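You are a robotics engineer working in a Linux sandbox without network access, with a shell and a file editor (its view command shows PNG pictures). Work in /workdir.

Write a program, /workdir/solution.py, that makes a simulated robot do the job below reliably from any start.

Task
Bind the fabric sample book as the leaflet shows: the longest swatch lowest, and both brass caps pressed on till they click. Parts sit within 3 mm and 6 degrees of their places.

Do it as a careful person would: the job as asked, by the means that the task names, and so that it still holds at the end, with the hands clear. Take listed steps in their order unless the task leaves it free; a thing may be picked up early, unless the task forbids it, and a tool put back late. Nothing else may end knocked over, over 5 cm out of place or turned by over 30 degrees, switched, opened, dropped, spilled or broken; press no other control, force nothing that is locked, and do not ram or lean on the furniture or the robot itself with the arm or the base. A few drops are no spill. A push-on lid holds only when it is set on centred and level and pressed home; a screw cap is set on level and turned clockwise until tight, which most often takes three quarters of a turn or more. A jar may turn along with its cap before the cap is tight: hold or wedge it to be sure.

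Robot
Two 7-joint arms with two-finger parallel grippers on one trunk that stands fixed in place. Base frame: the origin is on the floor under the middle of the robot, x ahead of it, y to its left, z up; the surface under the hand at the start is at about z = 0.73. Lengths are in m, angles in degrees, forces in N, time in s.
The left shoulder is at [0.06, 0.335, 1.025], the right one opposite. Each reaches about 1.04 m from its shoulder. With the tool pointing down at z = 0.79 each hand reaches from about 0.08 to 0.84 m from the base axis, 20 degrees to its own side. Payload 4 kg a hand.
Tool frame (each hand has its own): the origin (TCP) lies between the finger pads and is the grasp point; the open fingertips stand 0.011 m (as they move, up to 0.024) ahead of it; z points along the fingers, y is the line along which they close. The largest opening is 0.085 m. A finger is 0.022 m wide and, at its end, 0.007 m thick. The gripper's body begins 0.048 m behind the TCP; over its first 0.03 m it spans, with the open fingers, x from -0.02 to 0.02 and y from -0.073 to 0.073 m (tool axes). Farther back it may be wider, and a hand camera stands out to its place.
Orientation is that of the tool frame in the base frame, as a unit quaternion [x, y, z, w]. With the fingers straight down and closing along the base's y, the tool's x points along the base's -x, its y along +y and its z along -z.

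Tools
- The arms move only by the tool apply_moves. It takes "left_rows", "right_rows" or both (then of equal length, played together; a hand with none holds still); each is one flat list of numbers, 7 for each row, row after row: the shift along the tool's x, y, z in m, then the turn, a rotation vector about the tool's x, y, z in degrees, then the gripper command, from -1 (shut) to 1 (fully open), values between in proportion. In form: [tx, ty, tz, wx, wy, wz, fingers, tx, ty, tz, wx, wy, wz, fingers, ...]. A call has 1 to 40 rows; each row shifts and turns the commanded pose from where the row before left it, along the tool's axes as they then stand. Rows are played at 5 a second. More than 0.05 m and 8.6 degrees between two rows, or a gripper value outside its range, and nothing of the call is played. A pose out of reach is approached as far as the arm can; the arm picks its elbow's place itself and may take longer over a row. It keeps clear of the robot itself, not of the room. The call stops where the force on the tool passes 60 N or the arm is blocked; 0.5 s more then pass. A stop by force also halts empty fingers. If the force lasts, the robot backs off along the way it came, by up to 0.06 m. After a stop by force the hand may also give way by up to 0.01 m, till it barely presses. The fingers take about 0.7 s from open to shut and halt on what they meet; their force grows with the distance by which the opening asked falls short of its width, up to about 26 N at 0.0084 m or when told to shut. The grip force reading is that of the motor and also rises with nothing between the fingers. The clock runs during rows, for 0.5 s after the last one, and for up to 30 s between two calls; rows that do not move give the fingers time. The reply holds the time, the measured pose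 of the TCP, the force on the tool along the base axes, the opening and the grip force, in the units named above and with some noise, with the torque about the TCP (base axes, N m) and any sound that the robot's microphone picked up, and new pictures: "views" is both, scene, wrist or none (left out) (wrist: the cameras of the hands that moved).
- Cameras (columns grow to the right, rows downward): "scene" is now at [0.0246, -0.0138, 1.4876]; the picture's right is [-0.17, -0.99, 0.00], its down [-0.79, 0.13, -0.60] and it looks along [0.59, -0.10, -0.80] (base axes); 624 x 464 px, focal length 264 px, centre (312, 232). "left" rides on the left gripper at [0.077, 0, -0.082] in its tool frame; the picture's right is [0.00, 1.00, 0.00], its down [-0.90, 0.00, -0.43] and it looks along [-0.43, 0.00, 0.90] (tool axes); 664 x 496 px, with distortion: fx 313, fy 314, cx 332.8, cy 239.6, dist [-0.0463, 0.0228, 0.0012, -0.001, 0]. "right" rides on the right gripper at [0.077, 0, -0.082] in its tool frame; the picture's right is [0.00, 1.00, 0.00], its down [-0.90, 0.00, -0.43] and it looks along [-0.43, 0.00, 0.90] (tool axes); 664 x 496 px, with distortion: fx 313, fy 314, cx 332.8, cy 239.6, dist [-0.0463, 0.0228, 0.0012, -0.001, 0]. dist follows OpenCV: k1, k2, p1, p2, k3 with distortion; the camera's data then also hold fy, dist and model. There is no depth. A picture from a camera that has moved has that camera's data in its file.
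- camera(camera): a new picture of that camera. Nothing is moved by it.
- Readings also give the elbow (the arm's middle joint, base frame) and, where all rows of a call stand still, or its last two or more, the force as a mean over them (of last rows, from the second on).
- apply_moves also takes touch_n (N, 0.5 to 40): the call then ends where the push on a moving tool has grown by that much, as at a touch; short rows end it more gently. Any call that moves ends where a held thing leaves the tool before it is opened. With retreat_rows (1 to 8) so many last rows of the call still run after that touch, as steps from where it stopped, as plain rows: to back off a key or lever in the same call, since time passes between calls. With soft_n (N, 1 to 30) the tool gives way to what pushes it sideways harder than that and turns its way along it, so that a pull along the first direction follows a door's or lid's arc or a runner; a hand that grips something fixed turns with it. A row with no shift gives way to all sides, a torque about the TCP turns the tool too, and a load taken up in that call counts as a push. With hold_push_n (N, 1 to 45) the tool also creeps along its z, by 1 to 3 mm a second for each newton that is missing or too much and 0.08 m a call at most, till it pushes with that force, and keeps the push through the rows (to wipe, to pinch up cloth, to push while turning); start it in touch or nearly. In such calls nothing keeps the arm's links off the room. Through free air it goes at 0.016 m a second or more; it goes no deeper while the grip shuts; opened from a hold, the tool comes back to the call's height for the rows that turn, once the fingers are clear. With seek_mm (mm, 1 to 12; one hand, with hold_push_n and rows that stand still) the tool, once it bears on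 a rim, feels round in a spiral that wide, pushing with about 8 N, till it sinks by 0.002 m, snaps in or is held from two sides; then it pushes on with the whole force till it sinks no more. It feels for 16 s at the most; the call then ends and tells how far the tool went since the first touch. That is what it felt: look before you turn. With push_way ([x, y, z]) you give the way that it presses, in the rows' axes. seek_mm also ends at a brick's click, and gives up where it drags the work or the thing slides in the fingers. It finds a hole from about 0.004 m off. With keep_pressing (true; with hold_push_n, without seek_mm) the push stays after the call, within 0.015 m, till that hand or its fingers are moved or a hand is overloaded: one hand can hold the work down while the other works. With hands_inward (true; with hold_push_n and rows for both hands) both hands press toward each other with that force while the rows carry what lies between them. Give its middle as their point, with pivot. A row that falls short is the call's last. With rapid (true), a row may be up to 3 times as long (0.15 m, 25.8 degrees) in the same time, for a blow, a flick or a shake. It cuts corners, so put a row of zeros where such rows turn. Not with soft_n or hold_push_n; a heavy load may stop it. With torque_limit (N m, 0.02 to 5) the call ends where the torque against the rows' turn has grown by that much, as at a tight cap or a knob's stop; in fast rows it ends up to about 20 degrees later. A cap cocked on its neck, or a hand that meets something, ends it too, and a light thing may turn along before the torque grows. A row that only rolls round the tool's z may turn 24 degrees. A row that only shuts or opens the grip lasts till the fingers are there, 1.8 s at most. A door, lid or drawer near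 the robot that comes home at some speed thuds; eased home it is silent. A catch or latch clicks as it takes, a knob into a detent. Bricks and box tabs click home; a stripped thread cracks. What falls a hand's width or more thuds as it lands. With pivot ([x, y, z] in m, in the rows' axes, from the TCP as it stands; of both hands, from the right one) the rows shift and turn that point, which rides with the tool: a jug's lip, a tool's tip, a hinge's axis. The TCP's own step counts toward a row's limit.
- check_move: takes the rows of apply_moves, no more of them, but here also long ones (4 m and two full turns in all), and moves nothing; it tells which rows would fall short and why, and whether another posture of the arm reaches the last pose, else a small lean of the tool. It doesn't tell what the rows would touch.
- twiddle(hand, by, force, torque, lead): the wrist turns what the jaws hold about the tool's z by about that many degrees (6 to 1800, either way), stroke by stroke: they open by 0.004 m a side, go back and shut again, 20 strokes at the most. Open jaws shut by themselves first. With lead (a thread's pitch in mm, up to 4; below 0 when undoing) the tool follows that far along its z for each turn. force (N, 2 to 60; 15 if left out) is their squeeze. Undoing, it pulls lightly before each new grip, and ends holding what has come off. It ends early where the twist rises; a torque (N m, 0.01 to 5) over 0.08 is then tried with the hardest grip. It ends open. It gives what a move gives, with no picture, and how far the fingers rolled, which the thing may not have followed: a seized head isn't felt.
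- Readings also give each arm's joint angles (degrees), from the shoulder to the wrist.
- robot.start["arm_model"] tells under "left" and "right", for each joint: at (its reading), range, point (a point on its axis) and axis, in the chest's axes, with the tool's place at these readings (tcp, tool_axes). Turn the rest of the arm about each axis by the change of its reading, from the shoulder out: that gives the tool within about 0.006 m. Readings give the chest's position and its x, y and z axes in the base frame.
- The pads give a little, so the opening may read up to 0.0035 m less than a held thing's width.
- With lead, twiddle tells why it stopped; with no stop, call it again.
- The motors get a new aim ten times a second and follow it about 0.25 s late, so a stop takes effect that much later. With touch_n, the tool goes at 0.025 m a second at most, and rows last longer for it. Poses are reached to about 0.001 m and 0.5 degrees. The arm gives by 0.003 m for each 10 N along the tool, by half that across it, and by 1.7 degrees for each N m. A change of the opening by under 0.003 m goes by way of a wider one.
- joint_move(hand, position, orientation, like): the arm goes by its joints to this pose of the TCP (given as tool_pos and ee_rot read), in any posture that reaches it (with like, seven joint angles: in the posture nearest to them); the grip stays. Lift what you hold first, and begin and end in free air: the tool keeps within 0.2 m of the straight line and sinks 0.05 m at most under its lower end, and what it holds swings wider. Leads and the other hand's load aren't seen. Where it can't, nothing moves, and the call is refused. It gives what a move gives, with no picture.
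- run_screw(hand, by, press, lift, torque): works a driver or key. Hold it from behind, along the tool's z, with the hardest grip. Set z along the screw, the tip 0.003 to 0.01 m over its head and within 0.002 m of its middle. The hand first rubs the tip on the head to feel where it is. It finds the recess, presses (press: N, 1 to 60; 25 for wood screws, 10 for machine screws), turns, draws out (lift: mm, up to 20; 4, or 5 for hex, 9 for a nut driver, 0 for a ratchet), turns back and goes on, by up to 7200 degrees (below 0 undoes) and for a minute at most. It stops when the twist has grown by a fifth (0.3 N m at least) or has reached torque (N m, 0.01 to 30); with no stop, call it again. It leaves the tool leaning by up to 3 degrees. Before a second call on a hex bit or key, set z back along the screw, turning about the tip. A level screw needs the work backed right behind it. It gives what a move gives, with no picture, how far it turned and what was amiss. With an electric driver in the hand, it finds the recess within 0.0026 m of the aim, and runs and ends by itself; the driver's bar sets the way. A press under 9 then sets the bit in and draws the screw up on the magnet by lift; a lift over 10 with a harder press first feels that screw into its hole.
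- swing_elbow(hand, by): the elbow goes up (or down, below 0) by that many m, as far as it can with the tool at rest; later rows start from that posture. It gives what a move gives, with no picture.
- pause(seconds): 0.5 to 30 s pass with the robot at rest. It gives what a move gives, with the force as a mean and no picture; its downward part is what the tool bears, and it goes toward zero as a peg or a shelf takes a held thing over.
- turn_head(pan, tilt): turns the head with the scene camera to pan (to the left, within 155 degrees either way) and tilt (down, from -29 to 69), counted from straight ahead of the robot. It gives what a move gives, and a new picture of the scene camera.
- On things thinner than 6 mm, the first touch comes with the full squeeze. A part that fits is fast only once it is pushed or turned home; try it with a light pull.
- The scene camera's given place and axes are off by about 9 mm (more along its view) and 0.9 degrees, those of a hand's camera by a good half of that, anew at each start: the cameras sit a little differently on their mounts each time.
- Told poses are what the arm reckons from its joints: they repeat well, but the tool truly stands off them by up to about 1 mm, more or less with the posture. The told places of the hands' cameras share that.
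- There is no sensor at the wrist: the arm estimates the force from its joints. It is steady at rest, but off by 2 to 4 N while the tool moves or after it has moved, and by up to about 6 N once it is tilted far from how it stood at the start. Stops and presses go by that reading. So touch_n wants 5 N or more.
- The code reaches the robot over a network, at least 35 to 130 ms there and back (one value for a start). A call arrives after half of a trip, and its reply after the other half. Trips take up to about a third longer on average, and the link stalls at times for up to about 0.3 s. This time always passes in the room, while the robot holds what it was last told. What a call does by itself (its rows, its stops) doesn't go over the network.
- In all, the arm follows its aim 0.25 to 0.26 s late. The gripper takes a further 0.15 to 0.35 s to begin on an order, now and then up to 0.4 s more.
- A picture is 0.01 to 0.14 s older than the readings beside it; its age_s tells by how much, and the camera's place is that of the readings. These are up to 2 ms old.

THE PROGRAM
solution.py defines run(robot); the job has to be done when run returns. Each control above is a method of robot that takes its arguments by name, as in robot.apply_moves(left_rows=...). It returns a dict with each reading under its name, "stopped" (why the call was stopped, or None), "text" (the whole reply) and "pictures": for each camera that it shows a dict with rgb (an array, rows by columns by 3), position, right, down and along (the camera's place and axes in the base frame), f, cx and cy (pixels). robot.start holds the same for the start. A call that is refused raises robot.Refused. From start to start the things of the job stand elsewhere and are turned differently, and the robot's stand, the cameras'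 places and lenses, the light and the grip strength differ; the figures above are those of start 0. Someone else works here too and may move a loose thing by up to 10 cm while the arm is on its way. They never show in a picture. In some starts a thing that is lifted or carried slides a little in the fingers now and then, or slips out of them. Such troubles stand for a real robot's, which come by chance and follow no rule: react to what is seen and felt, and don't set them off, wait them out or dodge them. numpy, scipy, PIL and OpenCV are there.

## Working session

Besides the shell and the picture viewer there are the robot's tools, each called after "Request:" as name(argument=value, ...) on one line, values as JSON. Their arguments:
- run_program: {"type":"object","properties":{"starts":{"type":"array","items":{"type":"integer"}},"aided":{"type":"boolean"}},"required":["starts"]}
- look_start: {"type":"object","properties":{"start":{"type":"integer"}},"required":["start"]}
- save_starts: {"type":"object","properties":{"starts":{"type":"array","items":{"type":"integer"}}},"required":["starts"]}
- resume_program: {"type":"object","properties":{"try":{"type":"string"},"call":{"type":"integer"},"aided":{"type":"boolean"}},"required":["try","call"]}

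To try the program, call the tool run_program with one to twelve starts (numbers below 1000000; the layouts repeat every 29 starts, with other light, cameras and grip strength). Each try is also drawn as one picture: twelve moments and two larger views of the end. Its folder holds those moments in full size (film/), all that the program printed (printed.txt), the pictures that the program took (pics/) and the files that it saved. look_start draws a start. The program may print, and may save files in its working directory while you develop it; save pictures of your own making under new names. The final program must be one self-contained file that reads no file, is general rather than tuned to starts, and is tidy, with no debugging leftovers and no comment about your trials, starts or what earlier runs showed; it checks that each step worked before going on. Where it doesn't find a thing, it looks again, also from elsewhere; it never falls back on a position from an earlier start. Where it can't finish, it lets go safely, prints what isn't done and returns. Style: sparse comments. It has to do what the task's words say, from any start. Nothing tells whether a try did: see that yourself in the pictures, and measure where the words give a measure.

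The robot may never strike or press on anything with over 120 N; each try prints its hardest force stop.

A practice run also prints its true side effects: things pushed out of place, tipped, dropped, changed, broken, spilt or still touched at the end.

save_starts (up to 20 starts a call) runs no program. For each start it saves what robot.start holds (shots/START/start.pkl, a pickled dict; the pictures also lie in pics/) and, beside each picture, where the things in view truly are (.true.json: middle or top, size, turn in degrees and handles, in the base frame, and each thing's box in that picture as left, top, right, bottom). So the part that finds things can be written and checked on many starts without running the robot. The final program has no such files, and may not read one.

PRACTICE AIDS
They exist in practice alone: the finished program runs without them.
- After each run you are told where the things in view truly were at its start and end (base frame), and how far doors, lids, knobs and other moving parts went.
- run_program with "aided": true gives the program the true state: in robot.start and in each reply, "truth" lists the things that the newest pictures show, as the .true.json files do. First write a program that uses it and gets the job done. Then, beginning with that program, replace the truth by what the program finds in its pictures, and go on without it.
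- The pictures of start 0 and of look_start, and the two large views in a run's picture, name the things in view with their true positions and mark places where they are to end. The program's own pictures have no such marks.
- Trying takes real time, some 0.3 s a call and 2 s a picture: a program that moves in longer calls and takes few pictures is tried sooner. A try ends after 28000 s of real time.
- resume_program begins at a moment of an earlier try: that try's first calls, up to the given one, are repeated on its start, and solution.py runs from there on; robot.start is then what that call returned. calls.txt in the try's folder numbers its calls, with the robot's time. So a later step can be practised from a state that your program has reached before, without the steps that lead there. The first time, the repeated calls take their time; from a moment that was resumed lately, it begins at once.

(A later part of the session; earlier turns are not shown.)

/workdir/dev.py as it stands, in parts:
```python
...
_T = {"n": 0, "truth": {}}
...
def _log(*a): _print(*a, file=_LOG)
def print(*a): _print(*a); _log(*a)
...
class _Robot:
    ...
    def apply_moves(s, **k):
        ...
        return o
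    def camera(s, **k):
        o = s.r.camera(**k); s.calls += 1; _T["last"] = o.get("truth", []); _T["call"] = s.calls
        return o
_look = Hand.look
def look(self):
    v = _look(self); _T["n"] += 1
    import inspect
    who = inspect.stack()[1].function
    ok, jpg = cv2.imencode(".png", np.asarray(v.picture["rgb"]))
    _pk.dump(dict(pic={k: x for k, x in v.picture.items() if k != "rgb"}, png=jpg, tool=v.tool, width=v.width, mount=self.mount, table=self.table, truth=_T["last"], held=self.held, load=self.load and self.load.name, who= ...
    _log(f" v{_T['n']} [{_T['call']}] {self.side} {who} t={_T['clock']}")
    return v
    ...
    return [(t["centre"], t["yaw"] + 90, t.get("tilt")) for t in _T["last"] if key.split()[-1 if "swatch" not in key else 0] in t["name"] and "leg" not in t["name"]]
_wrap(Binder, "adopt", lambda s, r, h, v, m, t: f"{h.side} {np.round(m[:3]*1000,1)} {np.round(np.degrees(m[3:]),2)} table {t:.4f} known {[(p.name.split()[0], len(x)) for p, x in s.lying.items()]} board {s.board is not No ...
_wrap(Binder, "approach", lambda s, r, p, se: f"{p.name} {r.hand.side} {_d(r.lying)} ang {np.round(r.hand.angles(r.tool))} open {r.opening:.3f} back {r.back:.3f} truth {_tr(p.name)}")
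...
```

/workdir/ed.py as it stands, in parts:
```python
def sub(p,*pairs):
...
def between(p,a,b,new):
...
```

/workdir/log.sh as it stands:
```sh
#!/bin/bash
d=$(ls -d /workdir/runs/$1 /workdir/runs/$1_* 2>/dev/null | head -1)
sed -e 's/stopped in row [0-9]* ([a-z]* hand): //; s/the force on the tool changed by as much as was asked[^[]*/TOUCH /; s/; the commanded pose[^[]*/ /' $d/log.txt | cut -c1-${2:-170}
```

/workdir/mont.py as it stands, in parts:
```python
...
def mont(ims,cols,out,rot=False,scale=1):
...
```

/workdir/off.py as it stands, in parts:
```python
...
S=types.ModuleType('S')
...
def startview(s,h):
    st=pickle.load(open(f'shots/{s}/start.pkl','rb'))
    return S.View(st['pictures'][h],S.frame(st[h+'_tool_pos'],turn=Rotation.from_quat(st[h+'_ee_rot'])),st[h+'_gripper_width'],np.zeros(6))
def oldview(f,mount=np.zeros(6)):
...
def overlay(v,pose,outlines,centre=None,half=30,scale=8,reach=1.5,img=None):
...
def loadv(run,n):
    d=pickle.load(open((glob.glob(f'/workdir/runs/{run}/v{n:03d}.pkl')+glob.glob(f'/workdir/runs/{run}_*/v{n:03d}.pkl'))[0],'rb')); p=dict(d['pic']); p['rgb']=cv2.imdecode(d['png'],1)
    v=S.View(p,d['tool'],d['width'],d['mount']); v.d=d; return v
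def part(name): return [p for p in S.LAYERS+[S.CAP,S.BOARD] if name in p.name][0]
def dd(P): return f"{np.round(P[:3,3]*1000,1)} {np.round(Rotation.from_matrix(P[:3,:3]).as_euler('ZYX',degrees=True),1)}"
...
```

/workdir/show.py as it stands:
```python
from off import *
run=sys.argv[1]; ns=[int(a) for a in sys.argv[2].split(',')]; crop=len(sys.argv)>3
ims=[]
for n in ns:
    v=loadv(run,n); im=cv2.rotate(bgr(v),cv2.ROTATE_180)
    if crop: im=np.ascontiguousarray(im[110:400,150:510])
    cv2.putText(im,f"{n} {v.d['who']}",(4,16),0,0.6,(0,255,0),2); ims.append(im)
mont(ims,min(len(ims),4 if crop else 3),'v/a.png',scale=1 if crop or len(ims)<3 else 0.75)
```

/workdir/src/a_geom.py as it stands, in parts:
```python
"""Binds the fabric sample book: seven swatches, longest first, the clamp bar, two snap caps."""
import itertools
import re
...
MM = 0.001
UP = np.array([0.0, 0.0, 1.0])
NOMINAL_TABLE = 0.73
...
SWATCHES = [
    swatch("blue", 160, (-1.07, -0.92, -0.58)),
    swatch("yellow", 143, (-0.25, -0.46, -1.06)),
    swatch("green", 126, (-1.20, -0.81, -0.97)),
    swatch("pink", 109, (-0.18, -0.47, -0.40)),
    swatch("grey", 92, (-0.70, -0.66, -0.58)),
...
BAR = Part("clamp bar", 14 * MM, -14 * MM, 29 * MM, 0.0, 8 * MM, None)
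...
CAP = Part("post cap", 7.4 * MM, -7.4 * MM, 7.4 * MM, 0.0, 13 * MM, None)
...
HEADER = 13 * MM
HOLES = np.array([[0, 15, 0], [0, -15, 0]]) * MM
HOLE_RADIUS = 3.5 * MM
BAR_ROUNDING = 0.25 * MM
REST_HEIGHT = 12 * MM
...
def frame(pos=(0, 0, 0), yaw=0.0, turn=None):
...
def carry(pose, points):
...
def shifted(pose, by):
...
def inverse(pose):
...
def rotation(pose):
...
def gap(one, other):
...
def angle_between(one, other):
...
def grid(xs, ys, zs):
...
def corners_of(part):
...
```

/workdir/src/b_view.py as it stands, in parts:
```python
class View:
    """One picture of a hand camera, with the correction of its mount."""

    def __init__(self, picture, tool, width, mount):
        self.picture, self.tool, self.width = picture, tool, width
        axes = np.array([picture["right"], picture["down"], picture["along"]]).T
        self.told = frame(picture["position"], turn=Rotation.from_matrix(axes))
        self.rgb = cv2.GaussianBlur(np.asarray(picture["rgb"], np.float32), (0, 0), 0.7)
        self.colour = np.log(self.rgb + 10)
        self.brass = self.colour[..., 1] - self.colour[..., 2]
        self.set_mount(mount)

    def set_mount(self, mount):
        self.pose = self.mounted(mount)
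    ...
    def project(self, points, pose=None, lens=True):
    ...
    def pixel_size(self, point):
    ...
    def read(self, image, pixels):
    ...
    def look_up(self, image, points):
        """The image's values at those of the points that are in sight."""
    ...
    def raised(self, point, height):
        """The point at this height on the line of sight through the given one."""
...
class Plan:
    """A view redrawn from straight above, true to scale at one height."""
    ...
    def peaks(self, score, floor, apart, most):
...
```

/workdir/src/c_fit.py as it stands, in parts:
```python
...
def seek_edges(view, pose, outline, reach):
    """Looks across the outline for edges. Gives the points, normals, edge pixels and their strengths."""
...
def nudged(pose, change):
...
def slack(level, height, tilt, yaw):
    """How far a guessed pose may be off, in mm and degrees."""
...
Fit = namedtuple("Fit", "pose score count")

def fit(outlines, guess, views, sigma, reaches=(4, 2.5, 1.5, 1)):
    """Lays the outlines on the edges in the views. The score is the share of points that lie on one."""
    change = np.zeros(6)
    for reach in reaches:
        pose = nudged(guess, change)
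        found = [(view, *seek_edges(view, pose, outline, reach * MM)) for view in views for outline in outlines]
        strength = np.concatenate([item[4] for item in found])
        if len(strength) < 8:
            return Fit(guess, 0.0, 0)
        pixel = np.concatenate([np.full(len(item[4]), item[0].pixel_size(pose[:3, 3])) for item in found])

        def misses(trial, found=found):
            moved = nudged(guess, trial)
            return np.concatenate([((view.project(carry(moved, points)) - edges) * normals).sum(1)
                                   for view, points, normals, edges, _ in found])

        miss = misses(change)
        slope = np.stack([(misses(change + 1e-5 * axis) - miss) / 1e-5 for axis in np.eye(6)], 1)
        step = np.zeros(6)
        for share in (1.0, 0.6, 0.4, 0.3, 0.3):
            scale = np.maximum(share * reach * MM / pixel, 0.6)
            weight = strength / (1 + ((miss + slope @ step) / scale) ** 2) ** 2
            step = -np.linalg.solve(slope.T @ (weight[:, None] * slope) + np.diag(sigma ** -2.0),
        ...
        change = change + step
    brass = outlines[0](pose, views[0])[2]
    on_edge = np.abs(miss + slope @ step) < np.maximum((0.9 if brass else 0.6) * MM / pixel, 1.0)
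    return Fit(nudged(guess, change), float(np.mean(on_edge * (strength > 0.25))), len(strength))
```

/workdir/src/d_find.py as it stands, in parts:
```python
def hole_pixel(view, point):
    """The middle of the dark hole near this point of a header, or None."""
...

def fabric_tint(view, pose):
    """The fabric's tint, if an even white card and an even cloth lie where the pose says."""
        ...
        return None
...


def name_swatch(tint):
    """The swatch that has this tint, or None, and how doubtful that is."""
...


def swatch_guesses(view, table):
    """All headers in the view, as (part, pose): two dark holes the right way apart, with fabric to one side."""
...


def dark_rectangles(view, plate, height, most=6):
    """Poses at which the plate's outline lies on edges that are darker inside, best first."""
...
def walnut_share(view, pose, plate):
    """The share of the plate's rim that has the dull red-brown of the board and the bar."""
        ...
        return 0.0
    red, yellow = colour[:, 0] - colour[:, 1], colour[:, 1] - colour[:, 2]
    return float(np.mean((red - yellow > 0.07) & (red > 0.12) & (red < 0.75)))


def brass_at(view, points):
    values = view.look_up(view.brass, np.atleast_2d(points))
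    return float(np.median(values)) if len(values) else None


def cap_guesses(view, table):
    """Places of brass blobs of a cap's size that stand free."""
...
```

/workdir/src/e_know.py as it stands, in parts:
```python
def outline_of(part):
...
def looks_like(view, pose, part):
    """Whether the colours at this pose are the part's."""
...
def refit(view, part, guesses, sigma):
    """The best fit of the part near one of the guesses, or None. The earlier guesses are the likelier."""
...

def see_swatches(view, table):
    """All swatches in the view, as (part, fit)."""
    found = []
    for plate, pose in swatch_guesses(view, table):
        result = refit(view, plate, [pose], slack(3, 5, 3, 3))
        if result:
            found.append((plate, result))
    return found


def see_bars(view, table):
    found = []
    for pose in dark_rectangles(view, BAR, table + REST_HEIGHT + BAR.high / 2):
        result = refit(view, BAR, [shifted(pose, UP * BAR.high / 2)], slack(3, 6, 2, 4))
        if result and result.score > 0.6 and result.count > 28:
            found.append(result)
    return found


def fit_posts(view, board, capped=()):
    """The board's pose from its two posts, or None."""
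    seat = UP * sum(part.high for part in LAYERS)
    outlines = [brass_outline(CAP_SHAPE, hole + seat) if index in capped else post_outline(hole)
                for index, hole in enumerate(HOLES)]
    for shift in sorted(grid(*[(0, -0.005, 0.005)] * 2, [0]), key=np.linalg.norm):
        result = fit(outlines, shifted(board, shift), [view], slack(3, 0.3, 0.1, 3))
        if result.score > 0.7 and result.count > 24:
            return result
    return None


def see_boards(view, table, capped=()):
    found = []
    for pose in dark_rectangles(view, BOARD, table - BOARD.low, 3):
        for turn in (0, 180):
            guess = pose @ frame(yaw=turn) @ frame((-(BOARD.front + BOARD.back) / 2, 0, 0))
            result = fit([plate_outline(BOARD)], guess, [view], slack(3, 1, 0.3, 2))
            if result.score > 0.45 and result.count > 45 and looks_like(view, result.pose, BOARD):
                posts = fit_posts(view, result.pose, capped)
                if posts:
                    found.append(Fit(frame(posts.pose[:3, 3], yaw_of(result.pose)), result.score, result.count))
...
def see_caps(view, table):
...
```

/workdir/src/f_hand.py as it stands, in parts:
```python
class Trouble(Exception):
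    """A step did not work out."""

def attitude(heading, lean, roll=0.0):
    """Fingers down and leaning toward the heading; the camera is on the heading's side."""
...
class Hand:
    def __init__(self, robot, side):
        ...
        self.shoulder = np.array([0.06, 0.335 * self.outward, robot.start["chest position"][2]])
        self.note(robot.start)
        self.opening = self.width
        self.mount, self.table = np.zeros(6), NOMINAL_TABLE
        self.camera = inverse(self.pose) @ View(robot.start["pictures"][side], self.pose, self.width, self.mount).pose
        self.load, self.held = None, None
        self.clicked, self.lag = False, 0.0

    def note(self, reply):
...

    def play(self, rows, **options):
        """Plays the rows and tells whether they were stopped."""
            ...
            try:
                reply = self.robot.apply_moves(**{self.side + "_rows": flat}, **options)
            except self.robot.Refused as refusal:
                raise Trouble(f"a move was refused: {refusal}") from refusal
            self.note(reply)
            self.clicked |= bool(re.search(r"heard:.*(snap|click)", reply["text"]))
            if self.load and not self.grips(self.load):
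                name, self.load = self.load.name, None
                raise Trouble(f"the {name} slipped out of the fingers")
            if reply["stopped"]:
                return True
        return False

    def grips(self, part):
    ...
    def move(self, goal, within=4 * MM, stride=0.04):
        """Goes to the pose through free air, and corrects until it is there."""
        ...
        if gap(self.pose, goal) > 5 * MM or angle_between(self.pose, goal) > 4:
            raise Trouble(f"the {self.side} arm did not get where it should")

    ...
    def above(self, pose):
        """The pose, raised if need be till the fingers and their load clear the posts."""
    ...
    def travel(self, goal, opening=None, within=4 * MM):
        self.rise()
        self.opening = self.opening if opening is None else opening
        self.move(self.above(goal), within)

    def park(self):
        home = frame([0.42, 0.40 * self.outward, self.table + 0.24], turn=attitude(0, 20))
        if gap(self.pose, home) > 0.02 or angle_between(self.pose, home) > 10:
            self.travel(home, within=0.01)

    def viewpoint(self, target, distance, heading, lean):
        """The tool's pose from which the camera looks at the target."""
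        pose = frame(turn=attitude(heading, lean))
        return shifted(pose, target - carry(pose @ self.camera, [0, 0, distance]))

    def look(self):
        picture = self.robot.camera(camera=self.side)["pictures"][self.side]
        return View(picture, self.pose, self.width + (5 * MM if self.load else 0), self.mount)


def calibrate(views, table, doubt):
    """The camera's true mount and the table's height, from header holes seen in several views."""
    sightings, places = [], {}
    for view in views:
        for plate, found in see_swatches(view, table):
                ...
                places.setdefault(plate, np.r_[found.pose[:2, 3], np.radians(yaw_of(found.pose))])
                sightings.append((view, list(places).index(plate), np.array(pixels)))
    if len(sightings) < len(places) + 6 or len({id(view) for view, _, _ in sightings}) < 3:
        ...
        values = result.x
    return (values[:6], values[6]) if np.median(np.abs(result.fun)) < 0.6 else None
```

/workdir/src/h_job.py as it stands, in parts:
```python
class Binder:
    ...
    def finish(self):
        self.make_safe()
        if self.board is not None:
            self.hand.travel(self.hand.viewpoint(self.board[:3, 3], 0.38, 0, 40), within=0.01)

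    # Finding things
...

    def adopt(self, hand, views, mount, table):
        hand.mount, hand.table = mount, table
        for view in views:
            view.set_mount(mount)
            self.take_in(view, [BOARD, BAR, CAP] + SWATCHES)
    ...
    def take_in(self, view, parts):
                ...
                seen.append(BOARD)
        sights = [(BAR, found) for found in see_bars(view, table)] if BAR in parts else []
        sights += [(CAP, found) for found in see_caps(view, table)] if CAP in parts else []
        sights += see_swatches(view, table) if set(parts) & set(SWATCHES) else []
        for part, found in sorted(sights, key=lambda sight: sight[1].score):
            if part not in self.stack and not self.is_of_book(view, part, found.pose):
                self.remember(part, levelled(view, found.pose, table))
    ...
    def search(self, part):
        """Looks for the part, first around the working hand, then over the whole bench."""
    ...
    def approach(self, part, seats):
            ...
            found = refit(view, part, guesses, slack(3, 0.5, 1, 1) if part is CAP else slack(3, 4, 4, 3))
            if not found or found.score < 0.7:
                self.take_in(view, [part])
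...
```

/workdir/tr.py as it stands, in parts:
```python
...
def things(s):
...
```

```bash
cd /workdir && ./log.sh 012_start1 220 | grep -n -m1 -B22 -A10 "Trying again"; ./log.sh 012_start1 220 | tail -32; cat runs/012_start1/printed.txt | tail; ls runs/012_start4 | grep -v pkl
```

```text
128-    find_posts True () [686.9 -67.  741.1] [-1.1  0.   0. ]
129-    feel short -0.1 off [-0.6 -0.6]
130- v45 [194] right enter t=277.7
131-    see_load slid 0.4 tipped 0.3 at [686.7 -52.9 783.8] [-0.6 -0.1  1.2] truth [([0.688, -0.052, 0.792], -47.0, 1), ([0.759, -0.01, 0.736], 200.0, 0)]
132-  [195] right stop= ['heard: snap'] at [0.6845, -0.0524, 0.8075] F=[-4.2, -2.8, 14.9] w=0.0147
133- v46 [200] right view_of_book t=285.7
134-    find_posts True ({0},) [687.  -67.3 741.1] [-0.8  0.   0. ]
135- v47 [202] right approach t=287.5
136- v48 [204] right search t=289.2
137- v49 [206] right search t=291.2
138- v50 [208] right approach t=293.9
139- v51 [210] right search t=295.9
140- v52 [212] right search t=298.0
141- v53 [214] right approach t=300.5
142- v54 [216] right search t=302.0
143- v55 [218] right approach t=304.3
144- v56 [220] right search t=305.9
145- v57 [222] right search t=307.9
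146- v58 [224] right approach t=310.6
147- v59 [226] right search t=312.2
148- v60 [228] right search t=314.3
149- v61 [230] right approach t=317.0
150:Trying again to press a cap on till it clicks: the post cap could not be made out from close by.
151- v62 [232] right view_of_book t=318.7
152-    find_posts False ({0, 1},) [687.1 -67.8 741.2] [-4.2  0.   0. ]
153-    find_posts True ({0},) [687.2 -67.5 741.1] [-1.9  0.   0. ]
154- v63 [234] right approach t=320.5
155- v64 [236] right search t=322.1
156- v65 [238] right search t=324.0
157- v66 [240] right approach t=326.6
158- v67 [242] right search t=328.7
159- v68 [244] right approach t=331.4
160- v69 [246] right search t=332.9
 v121 [350] right search t=439.0
 v122 [352] right approach t=441.5
 v123 [354] right search t=443.0
 v124 [356] right search t=445.0
 v125 [358] right approach t=448.1
 v126 [360] right search t=450.2
 v127 [362] right search t=453.0
 v128 [364] right approach t=455.7
 v129 [366] right search t=457.2
 v130 [368] right search t=459.3
 v131 [370] right approach t=462.0
 v132 [372] right search t=464.1
 v133 [374] right search t=465.9
 v134 [376] right approach t=468.6
Trying again to press a cap on till it clicks: the post cap could not be made out from close by.
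 v135 [378] right view_of_book t=470.3
    find_posts False ({0, 1},) [686.6 -67.1 742.6] [-1.2  0.   0. ]
    find_posts True ({0},) [686.9 -67.  741.1] [-0.5  0.   0. ]
 v136 [380] right approach t=472.2
    approach post cap right [758.6 -10.7 729.1] [-0.  0.  0.] ang [-0. 20.  0.] open 0.030 back 0.000 truth [([0.759, -0.01, 0.736], 200.0, 0)]
    feel short -0.1 off [-0.2 -0.3]
 v137 [387] right line_up t=480.5
    see_load slid 0.3 tipped 0.4 at [655.9 -81.9 798.6] [-0.3 -0.1 -0. ] truth [([0.688, -0.052, 0.789], -52.0, 0), ([0.657, -0.081, 0.806], 199.0, 0)]
    find_posts True () [687.2 -67.5 741.1] [-0.3  0.   0. ]
    feel short -0.5 off [-0.8 -0.3]
 v138 [393] right enter t=485.7
    see_load slid 0.1 tipped 0.6 at [686.4 -82.6 783.7] [ 0.1 -0.7  0.7] truth [([0.688, -0.052, 0.789], -52.0, 0), ([0.687, -0.082, 0.791], 200.0, 0)]
  [394] right stop= ['heard: snap'] at [0.6853, -0.0824, 0.807] F=[-6.3, -2.9, 14.6] w=0.0143
 v139 [399] right view_of_book t=494.0
    find_posts True ({0, 1},) [686.9 -67.  741.1] [-0.9  0.   0. ]
The book is bound.
calls 400 pictures 139 cpu 78 clock 495.9
Trying again to press a cap on till it clicks: the post cap could not be made out from close by.
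Trying again to press a cap on till it clicks: the post cap could not be made out from close by.
Trying again to press a cap on till it clicks: the post cap could not be made out from close by.
Trying again to press a cap on till it clicks: the post cap could not be made out from close by.
Trying again to press a cap on till it clicks: the post cap could not be made out from close by.
Trying again to press a cap on till it clicks: the post cap could not be made out from close by.
The book is bound.
calls 400 pictures 139 cpu 78 clock 495.9
calls.txt
film
film.png
log.txt
pics
printed.txt
solution.py
```

```bash
cd /workdir && python show.py 012_start1 47,48,49,50,51,52 && cp v/a.png v/b.png && python show.py 012_start4 32,33,34,35,36,37
```

```text
(no output)
```

View /workdir/v/b.png

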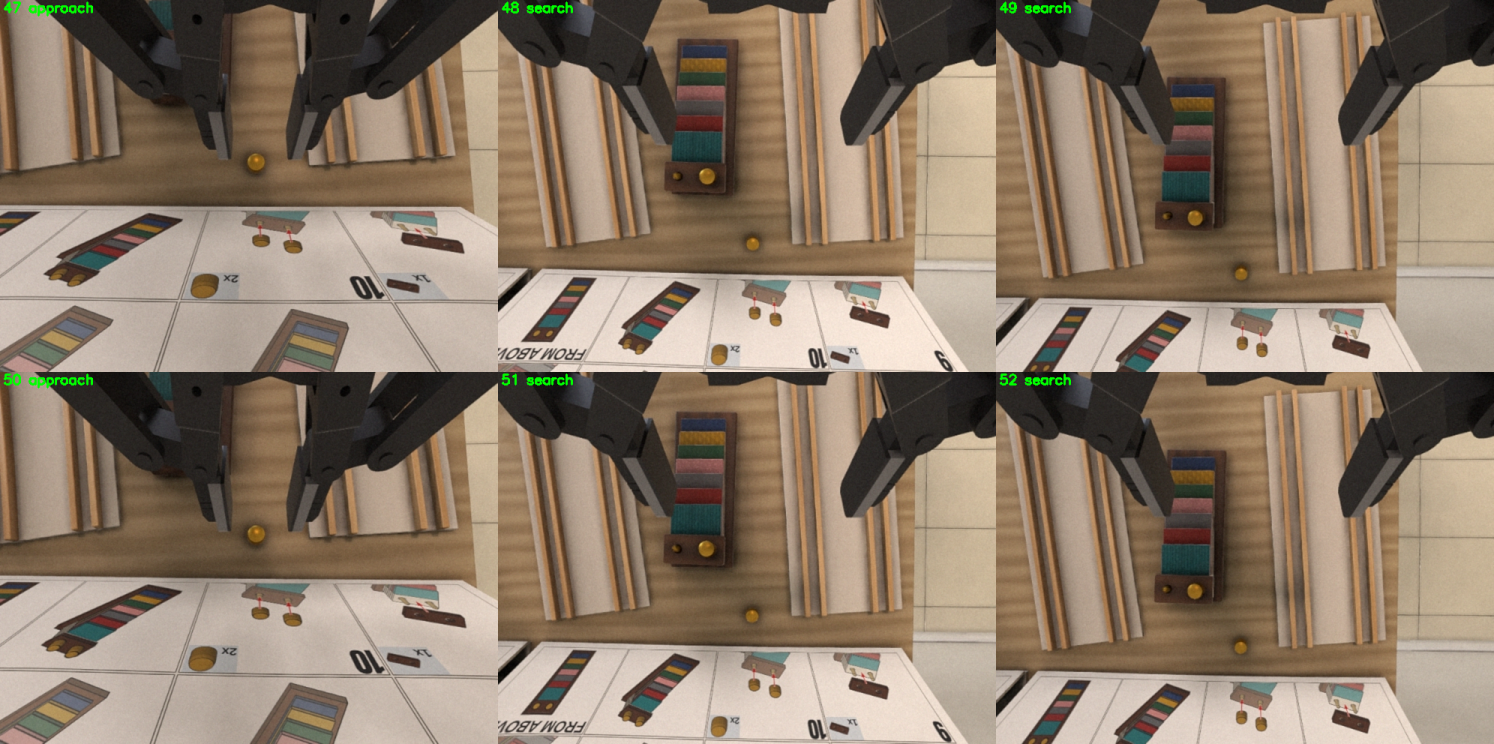

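View /workdir/v/a.png

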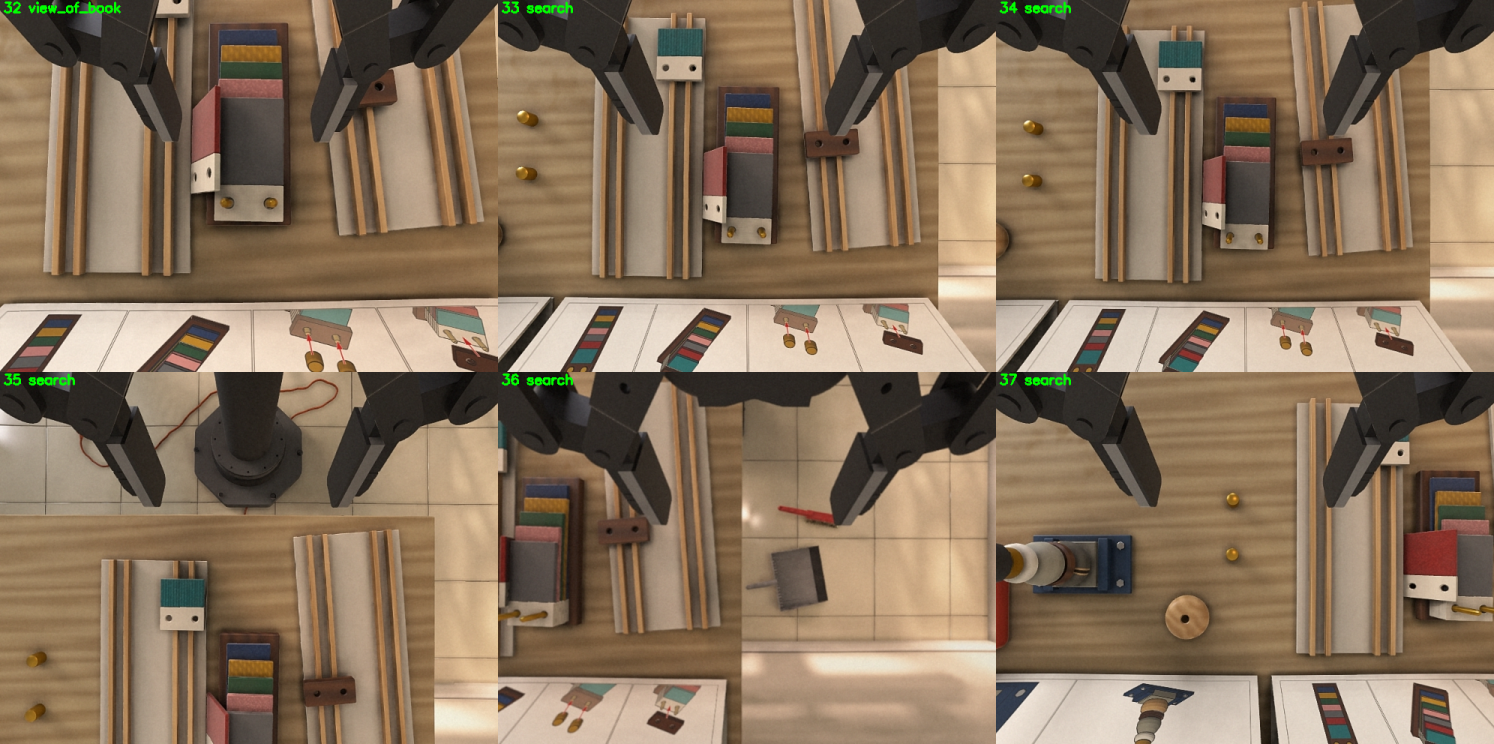

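```bash
cd /workdir && cat > t9.py <<'E'
from off import *
run=sys.argv[1]; ims=[]
for n in map(int,sys.argv[2].split(',')):
    v=loadv(run,n); tb=v.d['table']
    for t in v.d['truth']:
        if 'post cap' not in t['name'] or t['centre'][2]>0.75: continue
        P=S.frame([*t['centre'][:2],tb])
        f=S.fit([S.outline_of(S.CAP)],P,[v],S.slack(3,0.5,1,1)); print(n,dd(P),dd(f.pose),f.score,f.count)
        ims.append(overlay(v,f.pose,[S.outline_of(S.CAP)],half=24,scale=8))
        c=v.project(P[:3,3]); M=np.array([[8,0,(24-c[0])*8],[0,8,(24-c[1])*8]],float)
        ims.append(cv2.cvtColor(cv2.warpAffine(np.clip(v.brass*200,0,255).astype(np.uint8),M,(384,384),flags=cv2.INTER_CUBIC),cv2.COLOR_GRAY2BGR))
mont(ims,4,'v/a.png')
E
python t9.py 012_start1 47,48,50,136; python - <<'E'
import pickle
st=pickle.load(open('/workdir/shots/4/start.pkl','rb'))
for h in('left','right'):
    print([ (j['at'],j['range']) for j in st['arm_model'][h]['joints']] if 'joints' in st['arm_model'][h] else st['arm_model'][h])
print([k for k in st])
E
```

```text
47 [759.  -10.  729.1] [0. 0. 0.] [758.6 -10.5 729.1] [-0.  0. -0.] 0.59375 32
48 [759.  -10.  729.1] [0. 0. 0.] [758.1 -10.3 729.1] [ 0.  0. -0.] 0.65625 32
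50 [759.  -10.  729.1] [0. 0. 0.] [758.4 -10.3 729.1] [ 0.  0. -0.] 0.625 32
136 [759.  -10.  729.1] [0. 0. 0.] [758.6 -10.7 729.1] [ 0.   0.1 -0. ] 0.65625 32
{'at': [-6.88, 26.74, -37.64, 79.02, 16.22, 79.65, 149.3], 'range': [[-175.0, 175.0], [-126.0, 126.0], [-175.0, 175.0], [2.0, 145.0], [-175.0, 175.0], [-117.0, 117.0], [-175.0, 175.0]], 'point': [[0.06, 0.33, -0.1284], [0.0594, 0.3353, 0.0], [0.1526, 0.353, 0.1879], [0.2437, 0.3589, 0.3775], [0.4172, 0.2489, 0.3418], [0.5067, 0.1956, 0.3228], [0.5067, 0.1955, 0.1554]], 'axis': [[0.0, 0.0, -1.0], [-0.1198, 0.9928, 0.0], [0.4467, 0.0539, 0.8931], [0.4466, 0.8515, -0.2747], [0.8462, -0.5017, -0.1796], [0.51, 0.8602, 0.0001], [0.0001, 0.0, -1.0]], 'slides': [False, False, False, False, False, False, False], 'tcp': [0.5067, 0.1955, 0.0133], 'tool_axes': [[-1.0, -0.0005, -0.0001], [-0.0005, 1.0, 0.0], [0.0001, 0.0, -1.0]]}
{'at': [-15.98, 16.31, -49.34, 88.18, 12.14, 81.2, 145.81], 'range': [[-175.0, 175.0], [-126.0, 126.0], [-175.0, 175.0], [2.0, 145.0], [-175.0, 175.0], [-117.0, 117.0], [-175.0, 175.0]], 'point': [[0.06, -0.33, -0.1284], [0.0585, -0.3352, 0.0], [0.1136, -0.3576, 0.2019], [0.167, -0.3686, 0.4052], [0.3342, -0.2477, 0.3748], [0.4208, -0.1889, 0.3586], [0.4203, -0.1879, 0.1912]], 'axis': [[0.0, 0.0, 1.0], [0.2754, 0.9613, 0.0], [-0.27, 0.0773, -0.9598], [-0.5206, 0.8268, 0.213], [-0.8182, -0.5544, 0.1524], [-0.5602, 0.8283, 0.0053], [0.0026, -0.0047, 1.0]], 'slides': [False, False, False, False, False, False, False], 'tcp': [0.4199, -0.1873, 0.0491], 'tool_axes': [[-1.0, 0.0021, 0.0026], [0.0021, 1.0, 0.0047], [-0.0026, 0.0047, -1.0]]}
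['stopped', 'text', 'clock', 'left_tool_pos', 'left_ee_rot', 'left_force', 'left_ft_torque', 'left_gripper_width', 'left_finger_force', 'left_joint angles', 'left_elbow', 'right_tool_pos', 'right_ee_rot', 'right_force', 'right_ft_torque', 'right_gripper_width', 'right_finger_force', 'right_joint angles', 'right_elbow', 'chest position', 'chest axes', 'head pan, tilt', 'pictures', 'arm_model']
```

View /workdir/v/a.png

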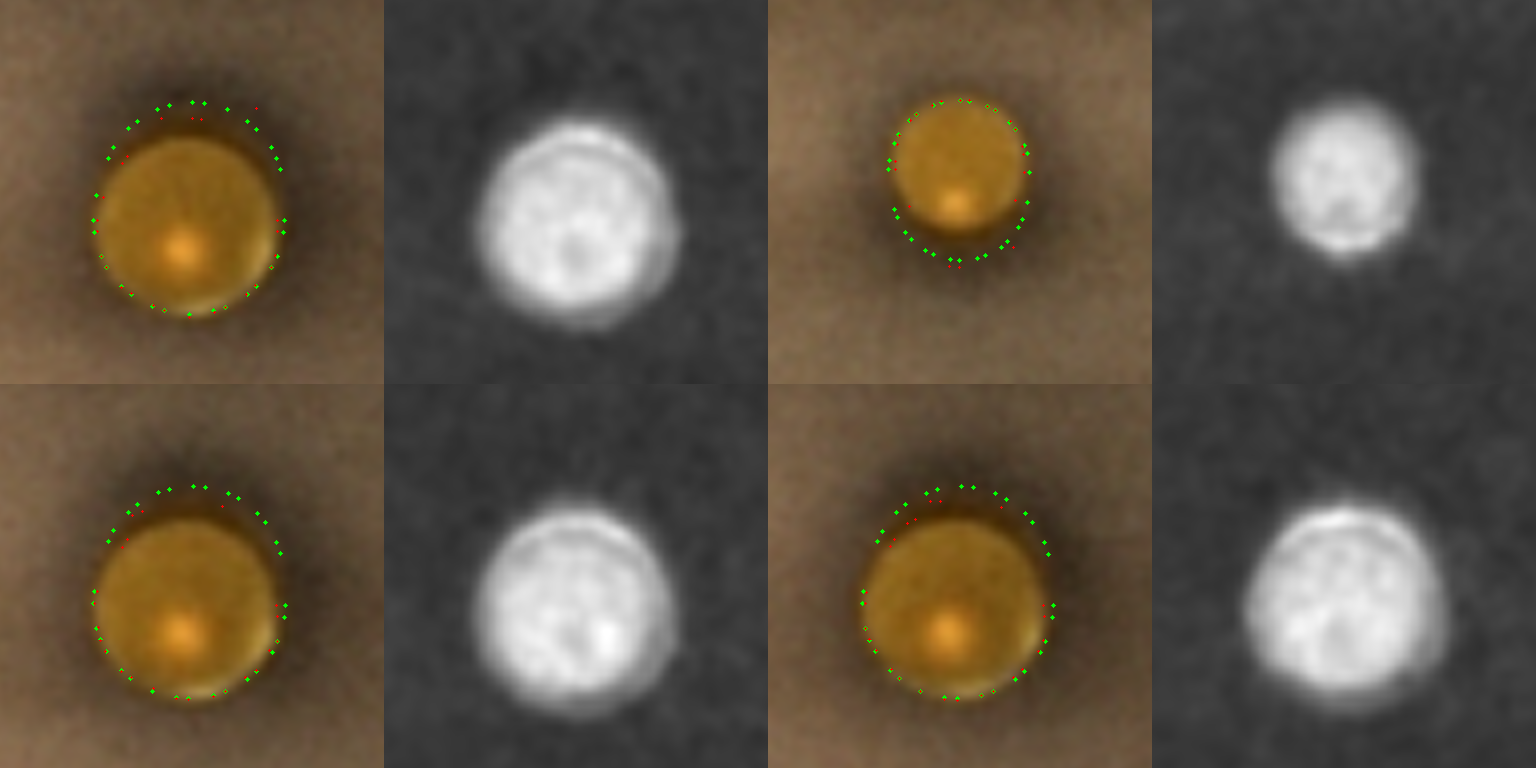

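```bash
cd /workdir && cat > e1.py <<'E'
from ed import *
sub('src/b_view.py',
('''    """One picture of a hand camera, with the correction of its mount."""

    def __init__(self, picture, tool, width, mount):
        self.picture, self.tool, self.width = picture, tool, width
''','''    """One picture of a hand camera, with the correction of its mount and the colour that it gives white."""

    def __init__(self, picture, tool, width, mount, white):
        self.picture, self.tool, self.width, self.white = picture, tool, width, white
'''))
sub('src/c_fit.py',
('''    brass = outlines[0](pose, views[0])[2]
    on_edge = np.abs(miss + slope @ step) < np.maximum((0.9 if brass else 0.6) * MM / pixel, 1.0)
    return Fit(nudged(guess, change), float(np.mean(on_edge * (strength > 0.25))), len(strength))
''','''    pose, brass = nudged(guess, change), outlines[0](pose, view)[2]
    support = (np.abs(miss + slope @ step) < max((0.9 if brass else 0.6) * MM / pixel, 1.0)) * (strength > 0.25)
    if brass:
        # Brass in its own shadow has no edge in brightness, but still one in colour.
        across = np.array([-2.0, -1.0, 2.0])[:, None, None] * max(MM / pixel, 1.3) * normals
        values = view.read(view.brass, view.project(carry(pose, points)) + across)
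        support = np.maximum(support, 0.6 * (values[:2].max(0) - values[2] > 0.2))
    return Fit(pose, float(np.mean(support)), len(strength))
'''),
('def fit(outlines, guess, views, sigma,','def fit(outlines, guess, view, sigma,'),
('on the edges in the views.','on the edges in the view.'),
('''        found = [(view, *seek_edges(view, pose, outline, reach * MM)) for view in views for outline in outlines]
        strength = np.concatenate([item[4] for item in found])
''','''        found = [seek_edges(view, pose, outline, reach * MM) for outline in outlines]
        points, normals, edges, strength = (np.concatenate(column) for column in zip(*found))
'''),
('''        pixel = np.concatenate([np.full(len(item[4]), item[0].pixel_size(pose[:3, 3])) for item in found])

        def misses(trial, found=found):
            moved = nudged(guess, trial)
            return np.concatenate([((view.project(carry(moved, points)) - edges) * normals).sum(1)
                                   for view, points, normals, edges, _ in found])

        miss = misses(change)
        slope = np.stack([(misses(change + 1e-5 * axis) - miss) / 1e-5 for axis in np.eye(6)], 1)
        step = np.zeros(6)
''','''        trials = np.stack([carry(nudged(guess, change + 1e-5 * axis), points) for axis in np.eye(7, 6)])
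        misses = ((view.project(trials) - edges) * normals).sum(2)
        miss, slope = misses[6], (misses[:6] - misses[6]).T / 1e-5
        pixel, step = view.pixel_size(pose[:3, 3]), np.zeros(6)
'''),
('scale = np.maximum(share * reach * MM / pixel, 0.6)','scale = max(share * reach * MM / pixel, 0.6)'))
between('src/d_find.py','def fabric_tint','def name_swatch','''def card_colours(view, pose):
    card = np.vstack([grid((-9, 9), (-20, -12, -4, 4, 12, 20), [4.5]), grid([0], (-6, 0, 6), [4.5])])
    return view.look_up(view.colour, carry(pose, card * MM))


def fabric_tint(view, pose):
    """The fabric's tint, if an even white card and an even cloth lie where the pose says."""
    card = card_colours(view, pose)
    if len(card) < 8 or np.percentile(np.abs(card - np.median(card, 0)).max(1), 85) > 0.25:
        return None
    stripes = [view.look_up(view.colour, carry(pose, grid(np.arange(-40, -17, 2.2), [y], [4.5]) * MM))
               for y in range(-18, 19, 3)]
    cloth = np.array([np.median(stripe, 0) for stripe in stripes if len(stripe) > 3])
    if len(cloth) < 5 or np.percentile(np.ptp(cloth - np.median(cloth, 0), axis=1), 85) > 0.15:
        return None
    return np.median(cloth, 0) - np.median(card, 0)


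''')
between('src/d_find.py','def swatch_guesses','def dark_rectangles','''def hole_pairs(view, table):
    """Points on the lines of sight to two dark holes that may belong to one header."""
    plan = Plan(view, table + REST_HEIGHT + 2 * MM, MM)
    light = cv2.GaussianBlur(plan.colour.mean(2), (0, 0), 1.0)
    ring = plan.ring(light, 7 * MM, 12)
    score = (1.5 * ring.min(0) - 0.5 * ring.max(0) - light) * cv2.erode(plan.clear, np.ones((11, 11), np.uint8))
    holes = []
    for point, _ in plan.peaks(score, 0.08, 9 * MM, 60):
        pixel = hole_pixel(view, point)
        if pixel is not None:
            slope = (view.project(point + MM * np.eye(3)[:2]) - view.project(point)).T
            holes.append(point + MM * np.r_[np.linalg.solve(slope, pixel - view.project(point)), 0])
    return [pair for pair in itertools.combinations(holes, 2) if 0.5 < np.linalg.norm(pair[0] - pair[1]) / HOLE_PITCH < 1.5]


def header_poses(view, table, pair, roll, pitch):
    """The poses with this roll and pitch whose holes lie on the two lines of sight."""
    heights = table + np.arange(-0.02, 0.075, 0.5 * MM)[:, None]
    rise = HOLE_PITCH / 2 * np.sin(np.radians(roll))
    one, other = view.raised(pair[0], heights + rise), view.raised(pair[1], heights - rise)
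    misses = np.abs(np.linalg.norm(one - other, axis=1) - HOLE_PITCH)
    best = np.argmin(np.maximum(misses, 0.025 * HOLE_PITCH) + 1e-4 * np.abs(heights[:, 0] - pair[0][2]))
    if misses[best] > 0.03 * HOLE_PITCH:
        return []
    yaw = np.degrees(np.arctan2(*(one - other)[best, 1::-1])) - 90
    pose = frame((one + other)[best] / 2, turn=Rotation.from_euler("ZXY", [yaw, roll, pitch], degrees=True))
    return [pose @ frame(-UP * 2 * MM, turn) for turn in (0, 180)]


''')
sub('src/d_find.py',
('''    red, yellow = colour[:, 0] - colour[:, 1], colour[:, 1] - colour[:, 2]
    return float(np.mean((red - yellow > 0.07) & (red > 0.12) & (red < 0.75)))
''','''    red, yellow = -np.diff(colour - view.white, axis=1).T
    return float(np.mean((red - yellow > 0.03) & (red - yellow < 0.35) & (red > 0.1) & (red < 0.6)))
'''),
('''def brass_at(view, points):
    values = view.look_up(view.brass, np.atleast_2d(points))
    return float(np.median(values)) if len(values) else None


''',''))
sub('src/a_geom.py',('''HOLES = np.array([[0, 15, 0], [0, -15, 0]]) * MM
''','''HOLE_PITCH = 30 * MM
HOLES = np.array([[0, 0.5, 0], [0, -0.5, 0]]) * HOLE_PITCH
'''))
between('src/e_know.py','def see_swatches','def fit_posts','''def see_swatches(view, table):
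    """All swatches in the view that lie about level, as (part, fit)."""
    found = []
    for pair in hole_pairs(view, table):
        named = [(*name_swatch(fabric_tint(view, pose)), pose) for pose in header_poses(view, table, pair, 0, 0)]
        plate, _, pose = min(named, key=lambda item: item[1], default=(None,) * 3)
        result = plate and refit(view, plate, [pose], slack(3, 5, 3, 3))
        if result:
            found.append((plate, result))
    return found


def likeliest(view, part, guesses, table):
    """The best fit from the most promising of many guesses."""
    guesses = [pose for pose in guesses if carry(pose, corners_of(part))[:, 2].min() > table - 8 * MM
               and looks_like(view, pose, part)]
    rough = sorted((fit([outline_of(part)], pose, view, slack(3, 4, 6, 4), (4, 2)) for pose in guesses),
                   key=lambda result: -result.score)
    return refit(view, part, [result.pose for result in rough[:5]], slack(3, 4, 6, 4)) if rough else None


def see_fallen_swatch(view, table, plate):
    """The swatch, at whatever slant it lies, or None."""
    slants = list(itertools.product(range(-72, 73, 12), range(-36, 37, 12)))
    return likeliest(view, plate, [pose for pair in hole_pairs(view, table) for slant in slants
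                                   for pose in header_poses(view, table, pair, *slant)], table)


def see_bar(view, table, slants=(0,)):
    """The bar, or None. Its shadow may draw a first guess aside."""
    guesses = []
    for pose in dark_rectangles(view, BAR, table + REST_HEIGHT + BAR.high / 2):
        if walnut_share(view, pose, BAR) > 0.3:
            for shift, slant in itertools.product(grid(*[(0, -0.006, 0.006)] * 2, [0]), grid(slants, slants, [0])):
                guesses.append(pose @ frame(shift + UP * BAR.high / 2, turn=Rotation.from_rotvec(slant, degrees=True)))
    found = likeliest(view, BAR, guesses, table)
    return found if found and found.score > 0.6 and found.count > 28 else None


''')
import re
s=open('src/e_know.py').read().replace('[view], ','view, '); open('src/e_know.py','w').write(s)
sub('src/f_hand.py',
('''        self.mount, self.table = np.zeros(6), NOMINAL_TABLE
        self.camera = inverse(self.pose) @ View(robot.start["pictures"][side], self.pose, self.width, self.mount).pose
''','''        self.posture = [float(angle) for angle in robot.start[side + "_joint angles"]]
        self.mount, self.white, self.table = np.zeros(6), np.zeros(3), NOMINAL_TABLE
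        self.camera = inverse(self.pose) @ self.view(robot.start).pose
'''),
('''        self.note(robot.start)
''','''        self.note(robot.start)
        self.load, self.held = None, None
'''),
('''        self.load, self.held = None, None
        self.clicked''','''        self.clicked'''),
('''    def look(self):
        picture = self.robot.camera(camera=self.side)["pictures"][self.side]
        return View(picture, self.pose, self.width + (5 * MM if self.load else 0), self.mount)
''','''    def view(self, reply):
        return View(reply["pictures"][self.side], self.pose, self.width + (5 * MM if self.load else 0), self.mount, self.white)

    def look(self):
        return self.view(self.robot.camera(camera=self.side))
'''),
('''        self.rise()
        self.opening = self.opening if opening is None else opening
        self.move(self.above(goal), within)

    def park(self):
        home = frame([0.42, 0.40 * self.outward, self.table + 0.24], turn=attitude(0, 20))
        if gap(self.pose, home) > 0.02 or angle_between(self.pose, home) > 10:
            self.travel(home, within=0.01)
''','''        self.rise()
        self.opening = self.opening if opening is None else opening
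        try:
            self.move(self.above(goal), within)
        except Stuck:
            self.unwind()
            self.move(self.above(goal), within)

    def home(self):
        return frame([0.42, 0.40 * self.outward, self.table + 0.24], turn=attitude(0, 20))

    def park(self):
        if gap(self.pose, self.home()) > 0.02 or angle_between(self.pose, self.home()) > 10:
            self.travel(self.home(), within=0.01)

    def unwind(self):
        """Takes an arm that has run into a joint's limit back to an easy posture."""
        home = self.home()
        self.step(shifted(self.pose, UP * max(home[2, 3] - self.pose[2, 3], 0)))
        self.call(self.robot.joint_move, hand=self.side, position=home[:3, 3].tolist(),
                  orientation=rotation(home).as_quat().tolist(), like=self.posture)
'''),
('''            try:
                reply = self.robot.apply_moves(**{self.side + "_rows": flat}, **options)
            except self.robot.Refused as refusal:
                raise Trouble(f"a move was refused: {refusal}") from refusal
            self.note(reply)
            self.clicked |= bool(re.search(r"heard:.*(snap|click)", reply["text"]))
            if self.load and not self.grips(self.load):
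                name, self.load = self.load.name, None
                raise Trouble(f"the {name} slipped out of the fingers")
            if reply["stopped"]:
''','''            if self.call(self.robot.apply_moves, **{self.side + "_rows": flat}, **options)["stopped"]:
'''),
('''    def play(self, rows''','''    def call(self, control, **arguments):
        try:
            reply = control(**arguments)
        except self.robot.Refused as refusal:
            raise Trouble(f"a move was refused: {refusal}") from refusal
        self.note(reply)
        self.clicked |= bool(re.search(r"heard:.*(snap|click)", reply["text"]))
        if self.load and not self.grips(self.load):
            name, self.load = self.load.name, None
            raise Trouble(f"the {name} slipped out of the fingers")
        return reply

    def play(self, rows'''),
('raise Trouble(f"the {self.side} arm did not get','raise Stuck(f"the {self.side} arm did not get'),
('''def attitude(''','''class Stuck(Trouble):
    """An arm fell short of its goal."""


def attitude('''),
('''    """The camera's true mount and the table's height, from header holes seen in several views."""
    sightings, places = [], {}
''','''    """The camera's true mount, its white and the table's height, from headers seen in several views."""
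    sightings, places, whites = [], {}, []
'''),
('''                sightings.append((view''','''                whites.append(np.median(card_colours(view, found.pose), 0))
                sightings.append((view'''),
('return (values[:6], values[6]) if','return (values[:6], np.median(whites, 0), values[6]) if'))
sub('src/h_job.py',
('''    def adopt(self, hand, views, mount, table):
        hand.mount, hand.table = mount, table
        for view in views:
''','''    def adopt(self, hand, views, mount, white, table):
        hand.mount, hand.white, hand.table = mount, white, table
        for view in views:
            view.white = white
'''),
('''        sights = [(BAR, found) for found in see_bars(view, table)] if BAR in parts else []
        sights += [(CAP, found) for found in see_caps(view, table)] if CAP in parts else []
        sights += see_swatches(view, table) if set(parts) & set(SWATCHES) else []
        for part, found in sorted(sights, key=lambda sight: sight[1].score):
''','''        sights = [(CAP, found) for found in see_caps(view, table)] if CAP in parts else []
        if len(parts) > 2:
            sights += see_swatches(view, table) + [(BAR, see_bar(view, table))]
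        elif BAR in parts:
            sights += [(BAR, see_bar(view, table, (0, -20, 20)))]
        else:
            sights += [(part, see_fallen_swatch(view, table, part)) for part in parts if part in SWATCHES]
        for part, found in sorted((sight for sight in sights if sight[1]), key=lambda sight: sight[1].score):
'''),
('if not found or found.score < 0.7:','if not found or found.score < (0.6 if part is BAR else 0.7):'),
('''        if self.board is not None:
            self.hand.travel(self.hand.viewpoint(self.board[:3, 3], 0.38, 0, 40), within=0.01)
''','''        with contextlib.suppress(Trouble):
            if self.board is not None:
                self.hand.travel(self.hand.viewpoint(self.board[:3, 3], 0.38, 0, 40), within=0.01)
'''))
sub('src/a_geom.py',('import itertools','import contextlib\nimport itertools'))
sub('off.py',("st[h+'_gripper_width'],np.zeros(6))","st[h+'_gripper_width'],np.zeros(6),np.array([.1,0,-.12]))"),
("v=S.View(p,d['tool'],d['width'],d['mount'])","v=S.View(p,d['tool'],d['width'],d['mount'],d.get('white',{'012_start2':np.array([.15,0,-.22]),'012_start11':np.array([.13,0,-.23])}.get(run,np.array([.11,0,-.11]))))"))
sub('dev.py',("mount=self.mount,","mount=self.mount, white=self.white,"),
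("lambda s, r, h, v, m, t:","lambda s, r, h, v, m, w, t:"),
('''    def camera(s, **k):
        o = s.r.camera(**k); s.calls += 1; _T["last"] = o.get("truth", []); _T["call"] = s.calls
''','''    def joint_move(s, **k):
        s.calls += 1; _log("  JOINT_MOVE", k["hand"]); return s.r.joint_move(**k)
    def camera(s, **k):
        o = s.r.camera(**k); s.calls += 1; _T["last"] = o.get("truth", []); _T["call"] = s.calls
        for t in _T["last"]:
            old = _T["truth"].setdefault(t["name"], [])
            c = np.array(t["centre"])
            if not any(np.linalg.norm(c - q) < 0.006 for q in old):
                if len(old) >= (2 if t["name"] in ("post cap", "swatch rest") else 1) and c[2] < 0.775: _log("  MOVED", t["name"], old[-1], "->", c, t["yaw"] + 90, t.get("tilt"))
                old.append(c)
'''))
E
python e1.py && ./build.sh && python -c "
from tr import things
for t in things(4): print(t['name'],t['centre'],t['size'])"
cat > t10.py <<'E'
from off import *
import time
run=sys.argv[1]; p=part(sys.argv[2]); ims=[]
for n in map(int,sys.argv[3].split(',')):
    v=loadv(run,n); t0=time.time()
    f=S.see_bar(v,v.d['table'],(0,-20,20)) if p is S.BAR else S.see_fallen_swatch(v,v.d['table'],p)
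    print(n,round(time.time()-t0,1),f and (dd(f.pose),round(f.score,2),f.count),[(t['centre'],t['yaw']+90,t.get('tilt')) for t in v.d['truth'] if sys.argv[2] in t['name']])
    if f: ims.append(overlay(v,f.pose,[S.outline_of(p)],half=90,scale=2))
if ims: mont(ims,4,'v/a.png')
E
python t10.py 012_start2 bar 186,187,188,189,190,191; python t10.py 012_start4 red 32,33,34,35,37,38,39,40,41,42,43
```

```text
1290 solution.py
sample book back board [0.642, 0.002, 0.76] [0.07, 0.176, 0.06]
blue twill swatch [0.683, -0.075, 0.744] [0.05, 0.16, 0.004]
yellow tweed swatch [0.654, 0.173, 0.744] [0.05, 0.143, 0.004]
green velvet swatch [0.54, -0.15, 0.744] [0.05, 0.126, 0.004]
pink linen swatch [0.503, 0.085, 0.744] [0.05, 0.109, 0.004]
grey wool swatch [0.489, 0.16, 0.744] [0.05, 0.092, 0.004]
red canvas swatch [0.68, -0.151, 0.744] [0.05, 0.075, 0.004]
teal corduroy swatch [0.521, -0.074, 0.744] [0.05, 0.058, 0.004]
sample book clamp bar [0.62, 0.094, 0.746] [0.058, 0.028, 0.008]
brass post cap [0.59, -0.253, 0.736] [0.015, 0.015, 0.013]
brass post cap [0.654, -0.254, 0.736] [0.015, 0.015, 0.013]
ribbed card rest [0.587, 0.13, 0.736] [0.128, 0.3, 0.012]
ribbed card rest [0.621, -0.113, 0.736] [0.128, 0.3, 0.012]
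black screw foot [0.665, -0.435, 0.841] [0.032, 0.032, 0.018]
brass leg ferrule [0.665, -0.435, 0.826] [0.026, 0.025, 0.01]
white leg bead [0.665, -0.435, 0.815] [0.034, 0.032, 0.012]
186 0.2 ('[615.2  37.5 742.8] [-179.8    7.6   -0.8]', 0.88, 80) [([0.614, 0.038, 0.746], 0.0, 0)]
187 0.5 ('[614.3  37.  744. ] [  0.7   2.2 -12.9]', 0.75, 80) [([0.614, 0.038, 0.746], 0.0, 0)]
188 0.4 ('[612.8  39.  736.8] [-0.3  3.9  3.1]', 0.94, 80) [([0.614, 0.038, 0.746], 0.0, 0)]
189 0.4 ('[616.4  37.1 740.7] [  0.4 -22.9  -1.1]', 0.78, 80) [([0.614, 0.038, 0.746], 0.0, 0)]
190 0.2 ('[614.7  37.7 742. ] [ 0.9 -5.1 -1.1]', 0.9, 80) [([0.614, 0.038, 0.746], 0.0, 0)]
191 0.4 ('[614.3  37.  744.4] [  0.5   2.6 -14.5]', 0.76, 80) [([0.614, 0.038, 0.746], 0.0, 0)]
32 0.1 None [([0.666, -0.034, 0.752], -1.0, 58)]
33 0.2 None [([0.666, -0.034, 0.752], -1.0, 58)]
34 0.3 None [([0.666, -0.034, 0.752], -1.0, 58)]
35 0.2 None [([0.666, -0.034, 0.752], -1.0, 58)]
37 0.2 ('[692.6 -32.6 751.1] [-1.2 -0.5 62. ]', 0.94, 122) [([0.666, -0.034, 0.752], -1.0, 58)]
38 0.1 None [([0.666, -0.034, 0.752], -1.0, 58)]
39 0.1 None [([0.666, -0.034, 0.752], -1.0, 58)]
40 0.2 None [([0.666, -0.034, 0.752], -1.0, 58)]
41 0.3 None [([0.666, -0.034, 0.752], -1.0, 58)]
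42 0.2 None [([0.666, -0.034, 0.752], -1.0, 58)]
43 0.1 None [([0.666, -0.034, 0.752], -1.0, 58)]
```

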